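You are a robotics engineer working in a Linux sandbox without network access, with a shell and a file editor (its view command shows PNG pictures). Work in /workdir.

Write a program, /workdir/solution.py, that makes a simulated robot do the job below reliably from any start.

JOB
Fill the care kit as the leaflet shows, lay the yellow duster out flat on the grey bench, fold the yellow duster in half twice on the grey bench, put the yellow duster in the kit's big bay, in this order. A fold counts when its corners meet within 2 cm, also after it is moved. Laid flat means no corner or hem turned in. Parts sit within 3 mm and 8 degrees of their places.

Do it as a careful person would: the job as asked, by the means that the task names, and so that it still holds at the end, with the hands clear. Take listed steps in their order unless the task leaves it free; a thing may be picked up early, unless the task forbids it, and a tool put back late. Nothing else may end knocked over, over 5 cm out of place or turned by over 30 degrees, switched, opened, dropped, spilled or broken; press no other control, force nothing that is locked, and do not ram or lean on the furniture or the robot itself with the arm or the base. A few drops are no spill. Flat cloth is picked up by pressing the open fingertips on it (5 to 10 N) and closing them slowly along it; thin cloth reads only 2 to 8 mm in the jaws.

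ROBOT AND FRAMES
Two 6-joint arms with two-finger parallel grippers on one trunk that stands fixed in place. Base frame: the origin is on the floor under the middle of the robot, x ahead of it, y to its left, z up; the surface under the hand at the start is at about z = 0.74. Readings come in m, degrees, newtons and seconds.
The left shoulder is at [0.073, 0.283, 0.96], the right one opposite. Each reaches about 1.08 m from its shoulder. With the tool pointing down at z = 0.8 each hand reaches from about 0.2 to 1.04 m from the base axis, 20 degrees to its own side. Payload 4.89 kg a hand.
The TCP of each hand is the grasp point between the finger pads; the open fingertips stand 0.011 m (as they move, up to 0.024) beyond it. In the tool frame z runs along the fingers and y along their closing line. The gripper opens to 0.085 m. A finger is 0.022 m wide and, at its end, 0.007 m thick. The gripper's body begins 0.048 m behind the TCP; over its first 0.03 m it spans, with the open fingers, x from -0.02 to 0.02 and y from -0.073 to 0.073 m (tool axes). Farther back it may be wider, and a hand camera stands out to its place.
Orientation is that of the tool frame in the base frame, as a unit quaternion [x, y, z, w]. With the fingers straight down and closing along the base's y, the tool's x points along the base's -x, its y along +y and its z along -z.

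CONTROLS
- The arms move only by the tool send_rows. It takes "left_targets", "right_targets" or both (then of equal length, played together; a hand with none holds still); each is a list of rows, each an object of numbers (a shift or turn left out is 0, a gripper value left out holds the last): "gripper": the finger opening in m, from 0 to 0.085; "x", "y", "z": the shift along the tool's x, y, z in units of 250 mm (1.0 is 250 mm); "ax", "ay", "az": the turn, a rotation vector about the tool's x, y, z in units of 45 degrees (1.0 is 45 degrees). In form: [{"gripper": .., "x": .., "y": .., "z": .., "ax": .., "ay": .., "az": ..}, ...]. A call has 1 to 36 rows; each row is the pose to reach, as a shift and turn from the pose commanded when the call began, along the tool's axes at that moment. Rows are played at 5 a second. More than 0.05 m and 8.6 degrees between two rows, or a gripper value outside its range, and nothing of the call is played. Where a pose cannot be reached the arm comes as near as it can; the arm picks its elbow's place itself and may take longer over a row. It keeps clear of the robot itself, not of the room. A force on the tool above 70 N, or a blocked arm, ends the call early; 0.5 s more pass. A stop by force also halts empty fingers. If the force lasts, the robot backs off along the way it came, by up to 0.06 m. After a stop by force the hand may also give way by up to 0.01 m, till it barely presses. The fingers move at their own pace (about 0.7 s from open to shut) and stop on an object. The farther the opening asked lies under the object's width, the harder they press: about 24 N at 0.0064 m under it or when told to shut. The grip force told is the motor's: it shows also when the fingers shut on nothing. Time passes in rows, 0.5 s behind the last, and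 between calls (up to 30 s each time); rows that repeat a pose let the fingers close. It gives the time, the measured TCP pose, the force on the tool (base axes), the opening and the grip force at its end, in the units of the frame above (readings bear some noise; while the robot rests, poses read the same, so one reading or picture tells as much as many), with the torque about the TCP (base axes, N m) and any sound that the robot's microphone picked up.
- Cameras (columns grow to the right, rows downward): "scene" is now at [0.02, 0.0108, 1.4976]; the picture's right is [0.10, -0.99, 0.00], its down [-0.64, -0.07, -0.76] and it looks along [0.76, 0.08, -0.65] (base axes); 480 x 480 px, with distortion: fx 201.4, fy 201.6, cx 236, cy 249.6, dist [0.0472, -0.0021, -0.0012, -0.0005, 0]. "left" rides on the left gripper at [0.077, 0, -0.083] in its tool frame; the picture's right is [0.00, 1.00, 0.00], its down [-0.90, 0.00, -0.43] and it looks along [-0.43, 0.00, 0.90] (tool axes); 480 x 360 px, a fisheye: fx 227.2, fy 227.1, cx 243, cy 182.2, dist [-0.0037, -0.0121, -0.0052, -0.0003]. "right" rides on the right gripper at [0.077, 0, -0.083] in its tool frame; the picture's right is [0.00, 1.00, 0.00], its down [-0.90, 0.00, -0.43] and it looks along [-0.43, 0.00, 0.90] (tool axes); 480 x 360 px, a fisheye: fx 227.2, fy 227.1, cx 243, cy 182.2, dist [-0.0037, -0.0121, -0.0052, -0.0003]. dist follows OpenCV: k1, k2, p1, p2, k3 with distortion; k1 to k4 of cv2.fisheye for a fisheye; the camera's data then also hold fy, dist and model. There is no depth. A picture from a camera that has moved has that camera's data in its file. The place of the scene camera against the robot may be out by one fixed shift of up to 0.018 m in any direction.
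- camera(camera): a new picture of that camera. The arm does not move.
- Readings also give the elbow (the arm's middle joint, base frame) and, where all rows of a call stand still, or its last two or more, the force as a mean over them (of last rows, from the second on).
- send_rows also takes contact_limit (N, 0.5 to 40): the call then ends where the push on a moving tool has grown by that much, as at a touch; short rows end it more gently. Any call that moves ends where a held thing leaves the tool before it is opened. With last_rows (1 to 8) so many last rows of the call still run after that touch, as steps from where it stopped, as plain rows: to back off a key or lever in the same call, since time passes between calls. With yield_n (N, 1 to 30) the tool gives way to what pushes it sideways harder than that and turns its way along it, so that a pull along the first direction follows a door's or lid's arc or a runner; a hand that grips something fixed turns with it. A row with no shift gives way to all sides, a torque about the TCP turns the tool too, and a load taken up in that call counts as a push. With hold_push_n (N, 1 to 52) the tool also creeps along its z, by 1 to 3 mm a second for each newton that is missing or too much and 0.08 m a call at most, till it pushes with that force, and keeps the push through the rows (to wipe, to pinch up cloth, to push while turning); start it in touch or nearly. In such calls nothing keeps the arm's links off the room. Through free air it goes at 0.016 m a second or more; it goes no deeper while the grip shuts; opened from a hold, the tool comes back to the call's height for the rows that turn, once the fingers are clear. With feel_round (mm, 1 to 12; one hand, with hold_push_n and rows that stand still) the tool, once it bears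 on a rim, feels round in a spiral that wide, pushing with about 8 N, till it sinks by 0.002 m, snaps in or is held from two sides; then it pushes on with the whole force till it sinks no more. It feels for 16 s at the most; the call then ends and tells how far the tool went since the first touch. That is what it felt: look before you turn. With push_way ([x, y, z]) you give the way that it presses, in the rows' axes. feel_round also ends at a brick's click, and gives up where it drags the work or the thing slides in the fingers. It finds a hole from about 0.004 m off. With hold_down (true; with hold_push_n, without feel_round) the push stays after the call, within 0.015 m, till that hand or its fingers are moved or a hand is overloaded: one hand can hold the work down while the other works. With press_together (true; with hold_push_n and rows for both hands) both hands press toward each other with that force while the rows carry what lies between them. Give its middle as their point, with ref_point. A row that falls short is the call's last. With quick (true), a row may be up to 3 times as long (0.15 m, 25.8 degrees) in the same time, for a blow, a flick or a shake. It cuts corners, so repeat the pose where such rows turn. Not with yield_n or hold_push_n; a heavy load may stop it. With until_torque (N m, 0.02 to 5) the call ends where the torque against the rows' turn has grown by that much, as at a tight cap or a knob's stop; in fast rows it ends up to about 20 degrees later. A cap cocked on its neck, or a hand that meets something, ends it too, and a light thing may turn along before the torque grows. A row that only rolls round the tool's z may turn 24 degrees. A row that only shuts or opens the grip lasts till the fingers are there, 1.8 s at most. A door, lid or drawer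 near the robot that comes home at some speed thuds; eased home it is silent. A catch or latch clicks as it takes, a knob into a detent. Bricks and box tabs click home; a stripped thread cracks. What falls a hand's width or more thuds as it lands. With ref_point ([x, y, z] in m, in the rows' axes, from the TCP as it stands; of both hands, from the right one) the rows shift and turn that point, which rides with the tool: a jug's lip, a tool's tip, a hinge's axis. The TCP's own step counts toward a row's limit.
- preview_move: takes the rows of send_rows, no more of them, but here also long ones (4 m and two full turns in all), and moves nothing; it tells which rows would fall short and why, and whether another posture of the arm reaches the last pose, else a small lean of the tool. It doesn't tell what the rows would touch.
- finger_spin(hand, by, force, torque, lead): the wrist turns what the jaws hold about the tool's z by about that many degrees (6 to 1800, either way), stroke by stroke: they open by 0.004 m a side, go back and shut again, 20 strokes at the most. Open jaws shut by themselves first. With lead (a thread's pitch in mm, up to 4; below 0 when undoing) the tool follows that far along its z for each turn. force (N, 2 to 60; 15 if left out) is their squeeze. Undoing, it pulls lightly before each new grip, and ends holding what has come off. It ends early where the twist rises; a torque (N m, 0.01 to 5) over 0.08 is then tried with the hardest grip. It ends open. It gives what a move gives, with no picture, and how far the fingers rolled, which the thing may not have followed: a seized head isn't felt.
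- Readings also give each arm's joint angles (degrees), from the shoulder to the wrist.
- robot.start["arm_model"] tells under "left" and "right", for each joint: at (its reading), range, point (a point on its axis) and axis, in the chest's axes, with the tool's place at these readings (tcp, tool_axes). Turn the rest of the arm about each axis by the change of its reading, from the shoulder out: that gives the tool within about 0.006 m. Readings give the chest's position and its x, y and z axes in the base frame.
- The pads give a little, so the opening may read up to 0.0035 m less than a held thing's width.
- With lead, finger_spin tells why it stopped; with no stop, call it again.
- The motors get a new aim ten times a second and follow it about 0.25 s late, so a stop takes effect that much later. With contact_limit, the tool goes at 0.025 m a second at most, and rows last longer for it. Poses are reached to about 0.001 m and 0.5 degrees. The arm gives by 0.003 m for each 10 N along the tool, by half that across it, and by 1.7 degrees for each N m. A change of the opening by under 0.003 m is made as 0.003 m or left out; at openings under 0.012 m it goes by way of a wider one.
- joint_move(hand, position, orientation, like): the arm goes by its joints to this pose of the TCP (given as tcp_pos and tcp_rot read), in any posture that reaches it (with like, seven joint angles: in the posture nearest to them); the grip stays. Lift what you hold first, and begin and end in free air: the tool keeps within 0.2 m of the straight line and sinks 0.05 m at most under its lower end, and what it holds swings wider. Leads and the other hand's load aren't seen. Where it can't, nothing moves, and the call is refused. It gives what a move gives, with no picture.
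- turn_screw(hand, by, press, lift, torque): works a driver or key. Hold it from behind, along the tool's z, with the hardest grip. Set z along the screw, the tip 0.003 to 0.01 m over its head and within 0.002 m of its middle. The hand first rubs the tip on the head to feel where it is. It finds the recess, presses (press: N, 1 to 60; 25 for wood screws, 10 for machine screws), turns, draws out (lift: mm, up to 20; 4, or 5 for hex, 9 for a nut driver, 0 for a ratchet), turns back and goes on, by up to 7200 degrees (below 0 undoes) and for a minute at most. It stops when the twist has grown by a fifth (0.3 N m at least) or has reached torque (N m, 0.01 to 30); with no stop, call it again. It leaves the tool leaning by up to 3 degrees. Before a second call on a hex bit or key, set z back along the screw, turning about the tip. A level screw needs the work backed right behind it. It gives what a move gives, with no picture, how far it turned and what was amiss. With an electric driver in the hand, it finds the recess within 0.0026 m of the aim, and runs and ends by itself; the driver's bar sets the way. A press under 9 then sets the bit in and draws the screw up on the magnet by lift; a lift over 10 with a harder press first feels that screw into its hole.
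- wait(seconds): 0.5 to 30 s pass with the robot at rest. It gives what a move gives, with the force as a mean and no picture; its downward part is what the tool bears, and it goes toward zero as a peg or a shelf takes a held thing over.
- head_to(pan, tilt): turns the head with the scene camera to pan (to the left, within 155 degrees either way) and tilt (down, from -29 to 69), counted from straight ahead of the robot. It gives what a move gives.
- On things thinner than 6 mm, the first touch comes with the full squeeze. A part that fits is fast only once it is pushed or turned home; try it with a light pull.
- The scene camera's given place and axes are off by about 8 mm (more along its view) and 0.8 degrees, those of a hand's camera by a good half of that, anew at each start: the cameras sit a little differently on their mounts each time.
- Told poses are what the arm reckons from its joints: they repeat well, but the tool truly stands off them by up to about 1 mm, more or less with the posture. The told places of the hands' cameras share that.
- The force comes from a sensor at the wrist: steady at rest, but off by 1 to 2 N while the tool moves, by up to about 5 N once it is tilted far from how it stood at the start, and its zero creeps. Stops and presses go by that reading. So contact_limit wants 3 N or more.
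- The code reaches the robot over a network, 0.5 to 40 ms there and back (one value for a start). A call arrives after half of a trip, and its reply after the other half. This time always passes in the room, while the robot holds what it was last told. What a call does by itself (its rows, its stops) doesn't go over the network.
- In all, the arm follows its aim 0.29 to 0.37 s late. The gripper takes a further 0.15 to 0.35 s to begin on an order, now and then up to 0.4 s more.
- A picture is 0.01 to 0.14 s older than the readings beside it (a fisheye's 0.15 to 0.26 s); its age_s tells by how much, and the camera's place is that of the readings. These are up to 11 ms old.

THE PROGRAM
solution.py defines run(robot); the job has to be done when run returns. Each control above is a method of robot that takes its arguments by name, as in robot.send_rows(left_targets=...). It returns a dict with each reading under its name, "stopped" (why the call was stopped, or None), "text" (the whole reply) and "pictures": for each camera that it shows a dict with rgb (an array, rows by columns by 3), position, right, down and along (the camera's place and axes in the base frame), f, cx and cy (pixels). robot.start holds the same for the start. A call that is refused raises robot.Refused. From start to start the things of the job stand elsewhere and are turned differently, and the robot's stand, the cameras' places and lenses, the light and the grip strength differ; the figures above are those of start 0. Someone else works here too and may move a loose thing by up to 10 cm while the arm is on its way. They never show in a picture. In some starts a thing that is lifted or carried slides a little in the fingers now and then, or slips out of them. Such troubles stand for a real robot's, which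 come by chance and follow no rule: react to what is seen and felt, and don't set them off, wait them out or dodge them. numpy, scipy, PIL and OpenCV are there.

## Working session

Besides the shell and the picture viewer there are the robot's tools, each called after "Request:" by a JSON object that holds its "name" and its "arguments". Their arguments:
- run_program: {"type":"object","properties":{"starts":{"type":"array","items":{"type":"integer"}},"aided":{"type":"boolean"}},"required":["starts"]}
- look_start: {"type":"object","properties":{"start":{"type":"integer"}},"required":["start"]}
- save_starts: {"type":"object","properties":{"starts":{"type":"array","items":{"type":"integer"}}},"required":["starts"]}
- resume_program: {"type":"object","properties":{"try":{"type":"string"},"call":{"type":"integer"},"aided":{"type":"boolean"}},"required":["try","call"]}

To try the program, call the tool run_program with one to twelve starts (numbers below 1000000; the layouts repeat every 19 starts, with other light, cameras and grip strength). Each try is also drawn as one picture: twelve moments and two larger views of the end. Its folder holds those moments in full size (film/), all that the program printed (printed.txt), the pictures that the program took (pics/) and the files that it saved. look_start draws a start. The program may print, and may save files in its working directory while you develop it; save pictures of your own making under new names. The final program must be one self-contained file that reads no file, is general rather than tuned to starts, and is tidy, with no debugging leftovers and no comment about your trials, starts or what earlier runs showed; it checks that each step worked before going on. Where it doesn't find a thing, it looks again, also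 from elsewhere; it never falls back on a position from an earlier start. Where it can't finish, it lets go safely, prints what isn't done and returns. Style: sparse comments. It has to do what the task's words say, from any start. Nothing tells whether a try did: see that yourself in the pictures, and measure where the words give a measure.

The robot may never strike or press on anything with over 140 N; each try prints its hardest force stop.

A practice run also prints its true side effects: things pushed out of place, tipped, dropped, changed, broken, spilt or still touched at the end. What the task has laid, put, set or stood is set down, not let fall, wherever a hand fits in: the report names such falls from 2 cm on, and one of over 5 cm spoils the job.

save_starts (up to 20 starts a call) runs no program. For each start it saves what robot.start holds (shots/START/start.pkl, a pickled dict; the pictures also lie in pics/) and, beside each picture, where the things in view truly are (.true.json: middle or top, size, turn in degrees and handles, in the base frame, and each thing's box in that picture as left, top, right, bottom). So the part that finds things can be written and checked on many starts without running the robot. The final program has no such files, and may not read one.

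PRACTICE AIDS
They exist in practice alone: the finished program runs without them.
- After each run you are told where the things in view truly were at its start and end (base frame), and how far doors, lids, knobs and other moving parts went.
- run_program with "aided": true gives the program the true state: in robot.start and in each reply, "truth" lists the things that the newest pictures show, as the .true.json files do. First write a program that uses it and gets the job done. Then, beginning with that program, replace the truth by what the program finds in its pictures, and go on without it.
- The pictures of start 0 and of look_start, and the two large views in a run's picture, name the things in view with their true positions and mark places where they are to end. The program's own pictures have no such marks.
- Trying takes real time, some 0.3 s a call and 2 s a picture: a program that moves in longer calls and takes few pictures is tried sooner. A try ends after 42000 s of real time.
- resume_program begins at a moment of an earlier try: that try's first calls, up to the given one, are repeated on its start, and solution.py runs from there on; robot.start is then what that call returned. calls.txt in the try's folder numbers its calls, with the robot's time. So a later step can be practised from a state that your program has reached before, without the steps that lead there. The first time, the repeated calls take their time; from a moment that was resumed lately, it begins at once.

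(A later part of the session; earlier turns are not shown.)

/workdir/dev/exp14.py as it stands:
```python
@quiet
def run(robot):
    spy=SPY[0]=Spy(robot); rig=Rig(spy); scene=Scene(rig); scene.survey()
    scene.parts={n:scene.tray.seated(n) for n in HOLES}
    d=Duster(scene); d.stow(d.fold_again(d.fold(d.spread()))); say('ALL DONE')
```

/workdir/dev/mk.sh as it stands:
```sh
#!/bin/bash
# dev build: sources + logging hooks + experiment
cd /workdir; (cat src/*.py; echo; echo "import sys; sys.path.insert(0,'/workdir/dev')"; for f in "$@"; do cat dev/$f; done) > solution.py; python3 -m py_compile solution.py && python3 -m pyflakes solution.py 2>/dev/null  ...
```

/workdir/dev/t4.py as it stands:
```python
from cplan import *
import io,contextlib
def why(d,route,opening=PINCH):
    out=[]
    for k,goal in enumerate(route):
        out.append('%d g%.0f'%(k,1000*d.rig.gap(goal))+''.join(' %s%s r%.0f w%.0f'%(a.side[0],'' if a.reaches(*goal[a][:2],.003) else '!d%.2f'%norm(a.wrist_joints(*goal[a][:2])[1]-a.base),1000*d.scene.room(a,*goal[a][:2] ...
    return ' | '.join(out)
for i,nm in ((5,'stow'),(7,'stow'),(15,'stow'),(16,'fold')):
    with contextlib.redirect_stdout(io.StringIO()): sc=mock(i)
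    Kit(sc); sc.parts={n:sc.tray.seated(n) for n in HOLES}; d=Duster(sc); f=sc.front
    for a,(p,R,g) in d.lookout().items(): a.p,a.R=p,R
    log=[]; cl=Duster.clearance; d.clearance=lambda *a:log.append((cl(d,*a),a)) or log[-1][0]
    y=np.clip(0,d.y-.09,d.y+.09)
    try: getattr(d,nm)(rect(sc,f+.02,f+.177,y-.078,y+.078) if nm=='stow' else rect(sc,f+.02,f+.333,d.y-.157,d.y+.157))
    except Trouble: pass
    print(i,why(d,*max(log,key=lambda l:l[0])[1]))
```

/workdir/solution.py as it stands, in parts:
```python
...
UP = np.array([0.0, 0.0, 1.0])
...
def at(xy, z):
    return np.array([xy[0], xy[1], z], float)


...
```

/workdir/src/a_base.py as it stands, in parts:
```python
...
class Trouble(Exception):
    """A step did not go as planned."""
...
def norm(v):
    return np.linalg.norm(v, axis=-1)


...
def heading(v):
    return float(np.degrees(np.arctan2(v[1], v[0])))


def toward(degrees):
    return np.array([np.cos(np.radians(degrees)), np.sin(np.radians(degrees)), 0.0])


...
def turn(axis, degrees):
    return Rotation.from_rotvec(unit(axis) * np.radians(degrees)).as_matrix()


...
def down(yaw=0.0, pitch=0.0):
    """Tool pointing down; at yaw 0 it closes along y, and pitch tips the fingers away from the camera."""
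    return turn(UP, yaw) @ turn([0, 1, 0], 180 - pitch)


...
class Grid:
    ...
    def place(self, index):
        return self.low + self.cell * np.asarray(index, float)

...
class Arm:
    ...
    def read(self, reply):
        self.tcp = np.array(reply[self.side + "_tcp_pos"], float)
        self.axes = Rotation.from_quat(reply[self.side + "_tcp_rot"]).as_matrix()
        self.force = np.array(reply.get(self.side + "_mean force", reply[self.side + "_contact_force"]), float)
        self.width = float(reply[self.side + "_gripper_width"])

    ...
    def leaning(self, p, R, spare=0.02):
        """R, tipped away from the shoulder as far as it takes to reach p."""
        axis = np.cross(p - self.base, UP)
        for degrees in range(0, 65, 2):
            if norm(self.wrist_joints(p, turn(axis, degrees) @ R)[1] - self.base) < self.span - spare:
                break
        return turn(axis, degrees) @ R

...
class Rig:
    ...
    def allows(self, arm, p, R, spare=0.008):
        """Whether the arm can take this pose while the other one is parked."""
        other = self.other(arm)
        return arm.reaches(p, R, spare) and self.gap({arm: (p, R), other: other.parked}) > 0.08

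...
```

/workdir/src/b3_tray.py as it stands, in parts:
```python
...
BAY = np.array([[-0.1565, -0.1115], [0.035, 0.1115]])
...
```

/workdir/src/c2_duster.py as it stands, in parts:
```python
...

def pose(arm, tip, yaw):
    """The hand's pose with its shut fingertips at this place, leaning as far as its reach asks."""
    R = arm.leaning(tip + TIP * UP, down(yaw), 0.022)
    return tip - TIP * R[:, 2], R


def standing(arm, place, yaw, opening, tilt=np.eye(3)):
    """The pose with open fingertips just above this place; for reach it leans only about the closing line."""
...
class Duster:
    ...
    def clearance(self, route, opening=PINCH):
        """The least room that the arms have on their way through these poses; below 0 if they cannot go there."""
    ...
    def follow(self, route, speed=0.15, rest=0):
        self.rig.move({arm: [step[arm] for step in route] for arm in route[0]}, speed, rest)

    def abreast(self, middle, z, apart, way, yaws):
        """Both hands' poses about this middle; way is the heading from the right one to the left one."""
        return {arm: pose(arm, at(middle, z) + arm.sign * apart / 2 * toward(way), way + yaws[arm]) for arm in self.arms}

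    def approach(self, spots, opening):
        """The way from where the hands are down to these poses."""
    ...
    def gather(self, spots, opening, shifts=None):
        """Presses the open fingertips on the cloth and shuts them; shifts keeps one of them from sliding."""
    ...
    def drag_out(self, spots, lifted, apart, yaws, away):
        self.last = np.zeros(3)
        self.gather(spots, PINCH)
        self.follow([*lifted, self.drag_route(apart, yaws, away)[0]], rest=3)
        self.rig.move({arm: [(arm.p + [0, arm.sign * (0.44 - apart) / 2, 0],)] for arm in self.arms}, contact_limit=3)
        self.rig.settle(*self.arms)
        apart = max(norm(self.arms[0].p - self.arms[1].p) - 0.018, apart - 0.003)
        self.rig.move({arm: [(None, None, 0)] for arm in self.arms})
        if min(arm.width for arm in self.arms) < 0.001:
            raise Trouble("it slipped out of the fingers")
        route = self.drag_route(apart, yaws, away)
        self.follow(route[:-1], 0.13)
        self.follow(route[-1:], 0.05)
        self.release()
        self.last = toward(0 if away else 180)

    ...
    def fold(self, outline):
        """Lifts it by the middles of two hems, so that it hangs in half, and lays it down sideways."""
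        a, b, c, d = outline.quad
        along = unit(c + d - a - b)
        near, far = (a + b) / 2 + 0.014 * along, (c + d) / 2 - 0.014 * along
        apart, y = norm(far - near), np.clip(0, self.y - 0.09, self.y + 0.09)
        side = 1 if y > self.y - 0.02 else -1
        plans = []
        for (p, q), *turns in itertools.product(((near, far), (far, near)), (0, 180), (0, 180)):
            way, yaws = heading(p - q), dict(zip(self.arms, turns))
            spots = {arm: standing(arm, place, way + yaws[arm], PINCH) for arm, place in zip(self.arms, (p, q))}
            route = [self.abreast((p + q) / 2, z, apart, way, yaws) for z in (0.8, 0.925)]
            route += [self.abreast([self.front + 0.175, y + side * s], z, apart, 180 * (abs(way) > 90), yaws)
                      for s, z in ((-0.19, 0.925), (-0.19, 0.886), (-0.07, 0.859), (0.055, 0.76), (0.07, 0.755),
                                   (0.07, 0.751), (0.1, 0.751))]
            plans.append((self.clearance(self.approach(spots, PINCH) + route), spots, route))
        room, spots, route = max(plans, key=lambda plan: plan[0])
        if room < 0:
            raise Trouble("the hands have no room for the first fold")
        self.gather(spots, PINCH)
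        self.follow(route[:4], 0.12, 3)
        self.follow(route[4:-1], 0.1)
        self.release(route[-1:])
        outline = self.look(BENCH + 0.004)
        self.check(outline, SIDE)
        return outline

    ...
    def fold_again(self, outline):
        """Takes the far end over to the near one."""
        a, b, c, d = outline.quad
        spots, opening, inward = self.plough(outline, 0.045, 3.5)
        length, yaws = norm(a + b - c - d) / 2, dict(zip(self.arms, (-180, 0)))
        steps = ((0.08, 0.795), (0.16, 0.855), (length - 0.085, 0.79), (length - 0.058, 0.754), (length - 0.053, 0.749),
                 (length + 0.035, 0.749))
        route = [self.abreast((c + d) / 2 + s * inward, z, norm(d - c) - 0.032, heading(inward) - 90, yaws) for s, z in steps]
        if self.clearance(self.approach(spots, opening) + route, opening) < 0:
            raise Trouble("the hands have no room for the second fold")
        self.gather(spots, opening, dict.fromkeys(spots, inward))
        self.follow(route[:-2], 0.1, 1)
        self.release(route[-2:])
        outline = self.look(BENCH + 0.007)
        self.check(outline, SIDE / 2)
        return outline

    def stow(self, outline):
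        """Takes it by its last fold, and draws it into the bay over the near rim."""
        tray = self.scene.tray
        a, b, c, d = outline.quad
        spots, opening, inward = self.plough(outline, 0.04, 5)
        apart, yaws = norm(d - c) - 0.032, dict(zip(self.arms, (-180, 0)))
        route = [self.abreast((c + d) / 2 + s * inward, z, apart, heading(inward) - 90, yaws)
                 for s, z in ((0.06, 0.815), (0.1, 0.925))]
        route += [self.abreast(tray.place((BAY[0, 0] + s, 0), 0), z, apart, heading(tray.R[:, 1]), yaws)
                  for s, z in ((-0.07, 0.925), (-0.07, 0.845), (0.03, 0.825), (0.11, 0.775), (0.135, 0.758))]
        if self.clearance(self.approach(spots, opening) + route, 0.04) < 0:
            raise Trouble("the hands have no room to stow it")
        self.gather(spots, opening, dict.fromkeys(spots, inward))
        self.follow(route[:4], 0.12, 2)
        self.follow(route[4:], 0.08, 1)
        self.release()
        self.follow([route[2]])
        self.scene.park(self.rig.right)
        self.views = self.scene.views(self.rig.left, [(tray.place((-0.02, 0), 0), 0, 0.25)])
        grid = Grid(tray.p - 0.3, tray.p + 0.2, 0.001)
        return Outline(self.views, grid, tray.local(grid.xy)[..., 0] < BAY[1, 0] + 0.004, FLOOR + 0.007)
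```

```bash
cd /workdir; ls runs | tail -40 | tr '\n' ' '; ls runs/034_start19; cat dev/plan.py | head -30; cd dev; time python3 t4.py
```

```text
024_start21 025_start21 026_start21 027_start21 028_start21 029_start19 029_start20 029_start21 029_start25 029_start26 029_start29 029_start31 029_start32 029_start34 029_start35 029_start36 029_start37 030_start34 031_start19 031_start21 031_start25 031_start26 031_start29 031_start32 031_start35 031_start36 031_start37 031_start41 032_start2 033_start2 034_start19 034_start21 034_start25 034_start26 034_start29 034_start32 034_start34 034_start35 034_start36 034_start41 calls.txt
film
film.png
log.txt
pics
printed.txt
solution.py
truthlog.pkl
from off import *
import time
class Mock:
    def __init__(s,i): s.start=pickle.load(open(f'/workdir/shots/{i}/start.pkl','rb')); s.t=0
def mock(i):
    rig=Rig(Mock(i)); T=truth(i); sc=Scene(rig); rig.t=0; rig.mingap=1
    def play(rows,**o):
        for arm,r in rows.items():
            for p,R,g in r:
                if not arm.reaches(p,R,0.002): print('   !! unreachable',arm.side,p,round(arm.roll(p,R))); break
            arm.p,arm.R,arm.grip=r[-1]; arm.tcp,arm.axes=arm.p,arm.R; arm.width=rig.kit.held.width if g==0 and rig.kit.held else g; arm.force=np.zeros(3)
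        rig.mingap=min(rig.mingap,rig.gap({}))
        rig.t+=len(r)/5+.5
    rig.play=play; rig.look=lambda arm:None; rig.settle=lambda *a:None
    b=T['grey bench']; b=b.get('top') or b.get('centre'); sc.front=b[0]-.34; sc.end=b[1]+.64; rig.left.parked=at([.42,min(.5,sc.end-.2)],1.02),down()
    sc.tray=Tray([b[0]-.14,b[1]+.325],0)
    t=T.get('polish parts board') or dict(centre=[b[0]-.15,b[1]-.32],yaw=-90); sc.board=Board(t['centre'],t['yaw']+90)
    t=T.get('care kit leaflet') or dict(centre=[b[0]+.16,b[1]+.03],yaw=-90); sc.leaflet=Leaflet(t['centre'],t['yaw']+90)
    for k,n in enumerate(SHAPES):
        if N[k] not in T: print('no truth',n); continue
        t=T[N[k]]; ax=UP
        if t['tilt']>80: ax=toward(180 if i==12 else 30)
        elif t['tilt']>2: ax=turn([1,1,0],t['tilt'])@UP
        sc.parts[n]=Part(n,t['centre'],ax)
    c=T['yellow duster']['centre']; g=Grid(np.array(c)-.09,np.array(c)+.09,.01); sc.duster=np.vstack([g.points(z).reshape(-1,3) for z in(.77,.81)]); sc.update()
    return sc
Part.settle=lambda s,*a,**k:setattr(s,'mark',1) or 1
Part.shows=lambda s,*a:True
Part.likeness=lambda s,*a,**k:[1]
Kit.follow_tray=lambda s,*a:0
5 0 g256 l r100 w218 r r100 w218 | 1 g179 l r100 w218 r r100 w218 | 2 g39 l r100 w244 r r100 w244 | 3 g39 l r100 w301 r r100 w307 | 4 g39 l r100 w298 r r100 w319 | 5 g39 l r100 w272 r r100 w319 | 6 g16 l r100 w113 r r100 w295 | 7 g16 l!d0.20 r100 w113 r r100 w295 | 8 g27 l r79 w79 r r100 w295 | 9 g31 l r59 w63 r r54 w284 | 10 g32 l r28 w60 r r26 w283
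7 0 g256 l r100 w156 r r100 w218 | 1 g179 l r100 w175 r r100 w218 | 2 g39 l r100 w201 r r100 w244 | 3 g39 l r80 w201 r r100 w306 | 4 g39 l r100 w198 r r100 w319 | 5 g39 l r100 w171 r r100 w319 | 6 g36 l r100 w113 r r100 w295 | 7 g36 l!d0.21 r59 w59 r r100 w295 | 8 g37 l r42 w42 r r100 w295 | 9 g38 l r32 w32 r r54 w294 | 10 g38 l r28 w32 r r26 w293
15 0 g256 l r100 w218 r r100 w218 | 1 g179 l r100 w218 r r100 w218 | 2 g39 l r100 w244 r r100 w244 | 3 g39 l r100 w306 r r100 w306 | 4 g39 l r100 w319 r r100 w319 | 5 g39 l r100 w319 r r100 w319 | 6 g13 l r100 w113 r r100 w295 | 7 g13 l r100 w113 r r100 w295 | 8 g29 l r88 w88 r r100 w298 | 9 g54 l r59 w72 r r58 w313 | 10 g60 l r28 w69 r r31 w316
16 0 g256 l r100 w130 r r100 w218 | 1 g144 l r100 w139 r r99 w99 | 2 g84 l r100 w131 r r100 w142 | 3 g84 l r100 w131 r r84 w229 | 4 g84 l r100 w131 r r100 w181 | 5 g84 l r100 w131 r r88 w88 | 6 g82 l r100 w118 r r90 w90 | 7 g82 l r100 w118 r r100 w114 | 8 g84 l r100 w131 r r100 w133 | 9 g84 l r100 w145 r r22 w217 | 10 g84 l r100 w147 r r7 w222 | 11 g84 l r100 w147 r r7 w225 | 12 g84 l r100 w151 r r0 w225
real	0m1.216s
user	0m1.326s
sys	0m0.063s
```

View /workdir/runs/034_start19/film.png

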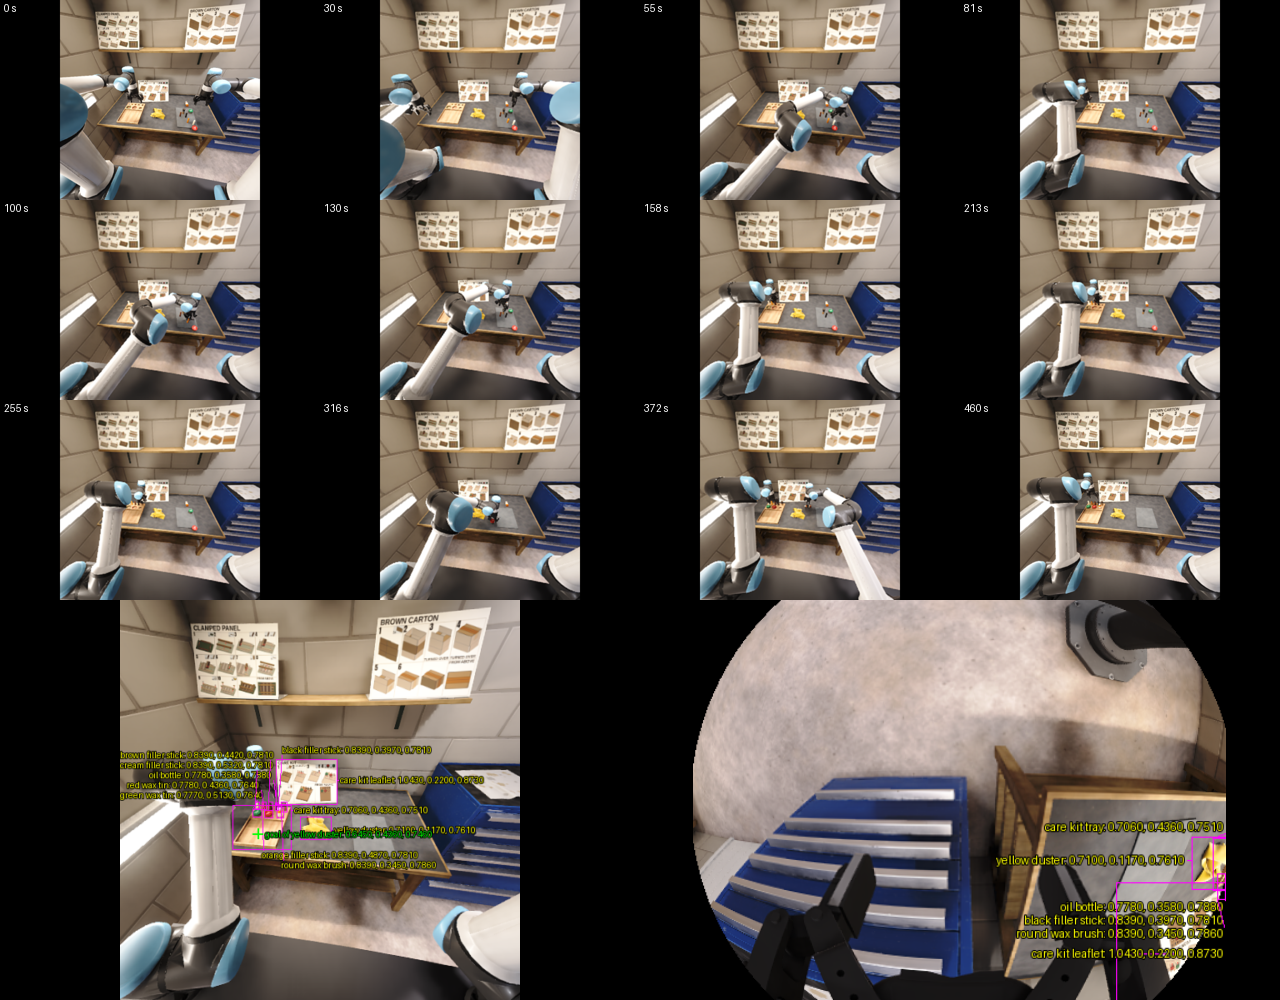

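```bash
cd /workdir; python3 - <<'E'
import re
f='src/c2_duster.py'; s=open(f).read()
s=s.replace('''def pose(arm, tip, yaw):
    """The hand's pose with its shut fingertips at this place, leaning as far as its reach asks."""
    R = arm.leaning(tip + TIP * UP, down(yaw), 0.022)''','''def pose(arm, tip, yaw, lean=0):
    """The hand's pose with its shut fingertips at this place, its wrist ahead by lean, as far as its reach allows."""
    R = arm.leaning(tip + TIP * UP, turn([0, 1, 0], lean) @ down(yaw), 0.022)''')
s=s.replace('''    def abreast(self, middle, z, apart, way, yaws):''','''    def abreast(self, middle, z, apart, way, yaws, lean=0):''')
s=s.replace('''        return {arm: pose(arm, at(middle, z) + arm.sign * apart / 2 * toward(way), way + yaws[arm]) for arm in self.arms}''','''        return {arm: pose(arm, at(middle, z) + arm.sign * apart / 2 * toward(way), way + yaws[arm], lean)
                for arm in self.arms}''')
old=s[s.index("        apart, y = norm(far - near), np.clip"):s.index("        self.gather(spots, PINCH)\n        self.follow(route[:4], 0.12, 3)")]
new='''        apart, plans = norm(far - near), []
        for y in sorted(self.y + np.linspace(-0.09, 0.09, 7), key=abs):
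            side = 1 if y > self.y - 0.02 else -1
            for (p, q), *turns in itertools.product(((near, far), (far, near)), (0, 180), (0, 180)):
                way, yaws = heading(p - q), dict(zip(self.arms, turns))
                spots = {arm: standing(arm, place, way + yaws[arm], PINCH) for arm, place in zip(self.arms, (p, q))}
                route = [self.abreast((p + q) / 2, z, apart, way, yaws) for z in (0.8, 0.925)]
                route += [self.abreast([self.front + 0.175, y + side * s], z, apart, 180 * (abs(way) > 90), yaws)
                          for s, z in ((-0.19, 0.925), (-0.19, 0.886), (-0.07, 0.859), (0.055, 0.76), (0.07, 0.755),
                                       (0.07, 0.751), (0.1, 0.751))]
                plans.append((self.clearance(self.approach(spots, PINCH) + route), spots, route))
            room, spots, route = max(plans, key=lambda plan: plan[0])
            if room > 0.008:
                break
        if room < 0:
            raise Trouble("the hands have no room for the first fold")
'''
s=s.replace(old,new)
old=s[s.index("        route = [self.abreast((c + d) / 2 + s * inward, z, apart, heading(inward) - 90, yaws)\n                 for s, z in ((0.06"):s.index("        self.gather(spots, opening, dict.fromkeys(spots, inward))\n        self.follow(route[:4], 0.12, 2)")]
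new='''        lifted = [self.abreast((c + d) / 2 + s * inward, z, apart, heading(inward) - 90, yaws)
                  for s, z in ((0.06, 0.815), (0.1, 0.925))]
        for lean in 0, 8, 16, 24:
            route = lifted + [self.abreast(tray.place((BAY[0, 0] + s, 0), 0), z, apart, heading(tray.R[:, 1]), yaws,
                                           lean * (s < 0))
                              for s, z in ((-0.07, 0.925), (-0.07, 0.845), (0.03, 0.825), (0.11, 0.775), (0.135, 0.758))]
            if self.clearance(self.approach(spots, opening) + route, 0.04) > 0:
                break
        else:
            raise Trouble("the hands have no room to stow it")
'''
s=s.replace(old,new)
open(f,'w').write(s)
E
cd dev; python3 cplan.py 0 2 3 5 6 7 8 9 10 12 15 16 17 | cut -c1-330
```

```text
0 fold 0.030 ['y-0 l0', 'y-0 l9'] fold_again 0.021 ['y-90 l3', 'y90 l3'] stow 0.011 ['y-90 l5', 'y90 l5'] TATA (29)ATT A(60)TT 
2 fold 0.030 ['y-180 l0', 'y0 l0'] fold_again 0.021 ['y-90 l3', 'y90 l3'] stow 0.013 ['y-90 l5', 'y90 l5'] TATA AATT AATT 
3 fold 0.030 ['y-180 l0', 'y0 l0'] fold_again 0.021 ['y-90 l3', 'y90 l3'] stow 0.012 ['y-90 l5', 'y90 l5'] TATA AATT AATT 
5 fold 0.030 ['y180 l0', 'y-0 l0'] fold_again 0.020 ['y-90 l3', 'y90 l3'] stow 0.004 ['y-90 l5', 'y90 l5'] TATA AATT (-29)ATT 
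6 fold 0.026 ['y180 l0', 'y-0 l0'] fold_again 0.021 ['y-90 l3', 'y90 l3'] stow 0.020 ['y-90 l5', 'y90 l5'] TATT AATT AATT 
7 fold 0.015 ['y-180 l0', 'y0 l0'] fold_again 0.021 ['y-90 l3', 'y90 l3'] stow 0.019 ['y-90 l5', 'y90 l5'] TATA AATT AATT 
8 fold 0.030 ['y-180 l0', 'y0 l0'] fold_again 0.021 ['y-90 l3', 'y90 l3'] stow 0.015 ['y-90 l5', 'y90 l5'] TATA AATT AATT 
9 fold 0.015 ['y-180 l0', 'y0 l0'] fold_again 0.021 ['y-90 l3', 'y90 l3'] stow 0.019 ['y-90 l5', 'y90 l5'] TATA AATT AATT 
10 fold 0.030 ['y-180 l0', 'y0 l0'] fold_again 0.021 ['y-90 l3', 'y90 l3'] stow 0.013 ['y-90 l5', 'y90 l5'] TATA AATT AATT 
12 fold 0.026 ['y0 l0', 'y180 l0'] fold_again 0.021 ['y-90 l3', 'y90 l5'] stow 0.021 ['y-90 l5', 'y90 l5'] TATA (29)ATT A(60)TT 
15 fold 0.030 ['y-0 l0', 'y180 l0'] fold_again 0.021 ['y-90 l3', 'y90 l3'] stow 0.001 ['y-90 l5', 'y90 l5'] TATA AATT AATT 
16 fold 0.015 ['y-180 l0', 'y0 l0'] fold_again 0.009 ['y-90 l3', 'y90 l3'] stow 0.017 ['y-90 l5', 'y90 l5'] TATA AATT AATT 
17 fold 0.015 ['y180 l0', 'y-0 l0'] fold_again 0.009 ['y-90 l3', 'y90 l3'] stow 0.017 ['y-90 l5', 'y90 l5'] TATT AATT AATT 
```

```bash
cd /workdir; python3 - <<'E'
f='src/c2_duster.py'; s=open(f).read()
old=s[s.index("        for lean in 0, 8, 16, 24:"):s.index("        self.gather(spots, opening, dict.fromkeys(spots, inward))\n        self.follow(route[:4], 0.12, 2)")]
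new='''        steps = (-0.07, 0.925), (-0.07, 0.845), (0.03, 0.825), (0.11, 0.775), (0.135, 0.758)
        routes = [lifted + [self.abreast(tray.place((BAY[0, 0] + s, 0), 0), z, apart, heading(tray.R[:, 1]), yaws,
                                         lean * (s < 0)) for s, z in steps] for lean in (0, 8, 16, 24)]
        rooms = [min(self.clearance(self.approach(spots, opening) + route, 0.04), 0.008) for route in routes]
        if max(rooms) < 0:
            raise Trouble("the hands have no room to stow it")
        route = routes[np.argmax(rooms)]
'''
s=s.replace(old,new)
open(f,'w').write(s)
E
cd dev; python3 cplan.py 5 15 | cut -c1-330; ./mk.sh kitlog.py clothlog.py exp14.py
```

```text
5 fold 0.030 ['y180 l0', 'y-0 l0'] fold_again 0.020 ['y-90 l3', 'y90 l3'] stow 0.009 ['y-90 l5', 'y90 l5'] TATA AATT (-29)ATT 
15 fold 0.030 ['y-0 l0', 'y180 l0'] fold_again 0.021 ['y-90 l3', 'y90 l3'] stow 0.011 ['y-90 l5', 'y90 l5'] TATA AATT AATT 
```

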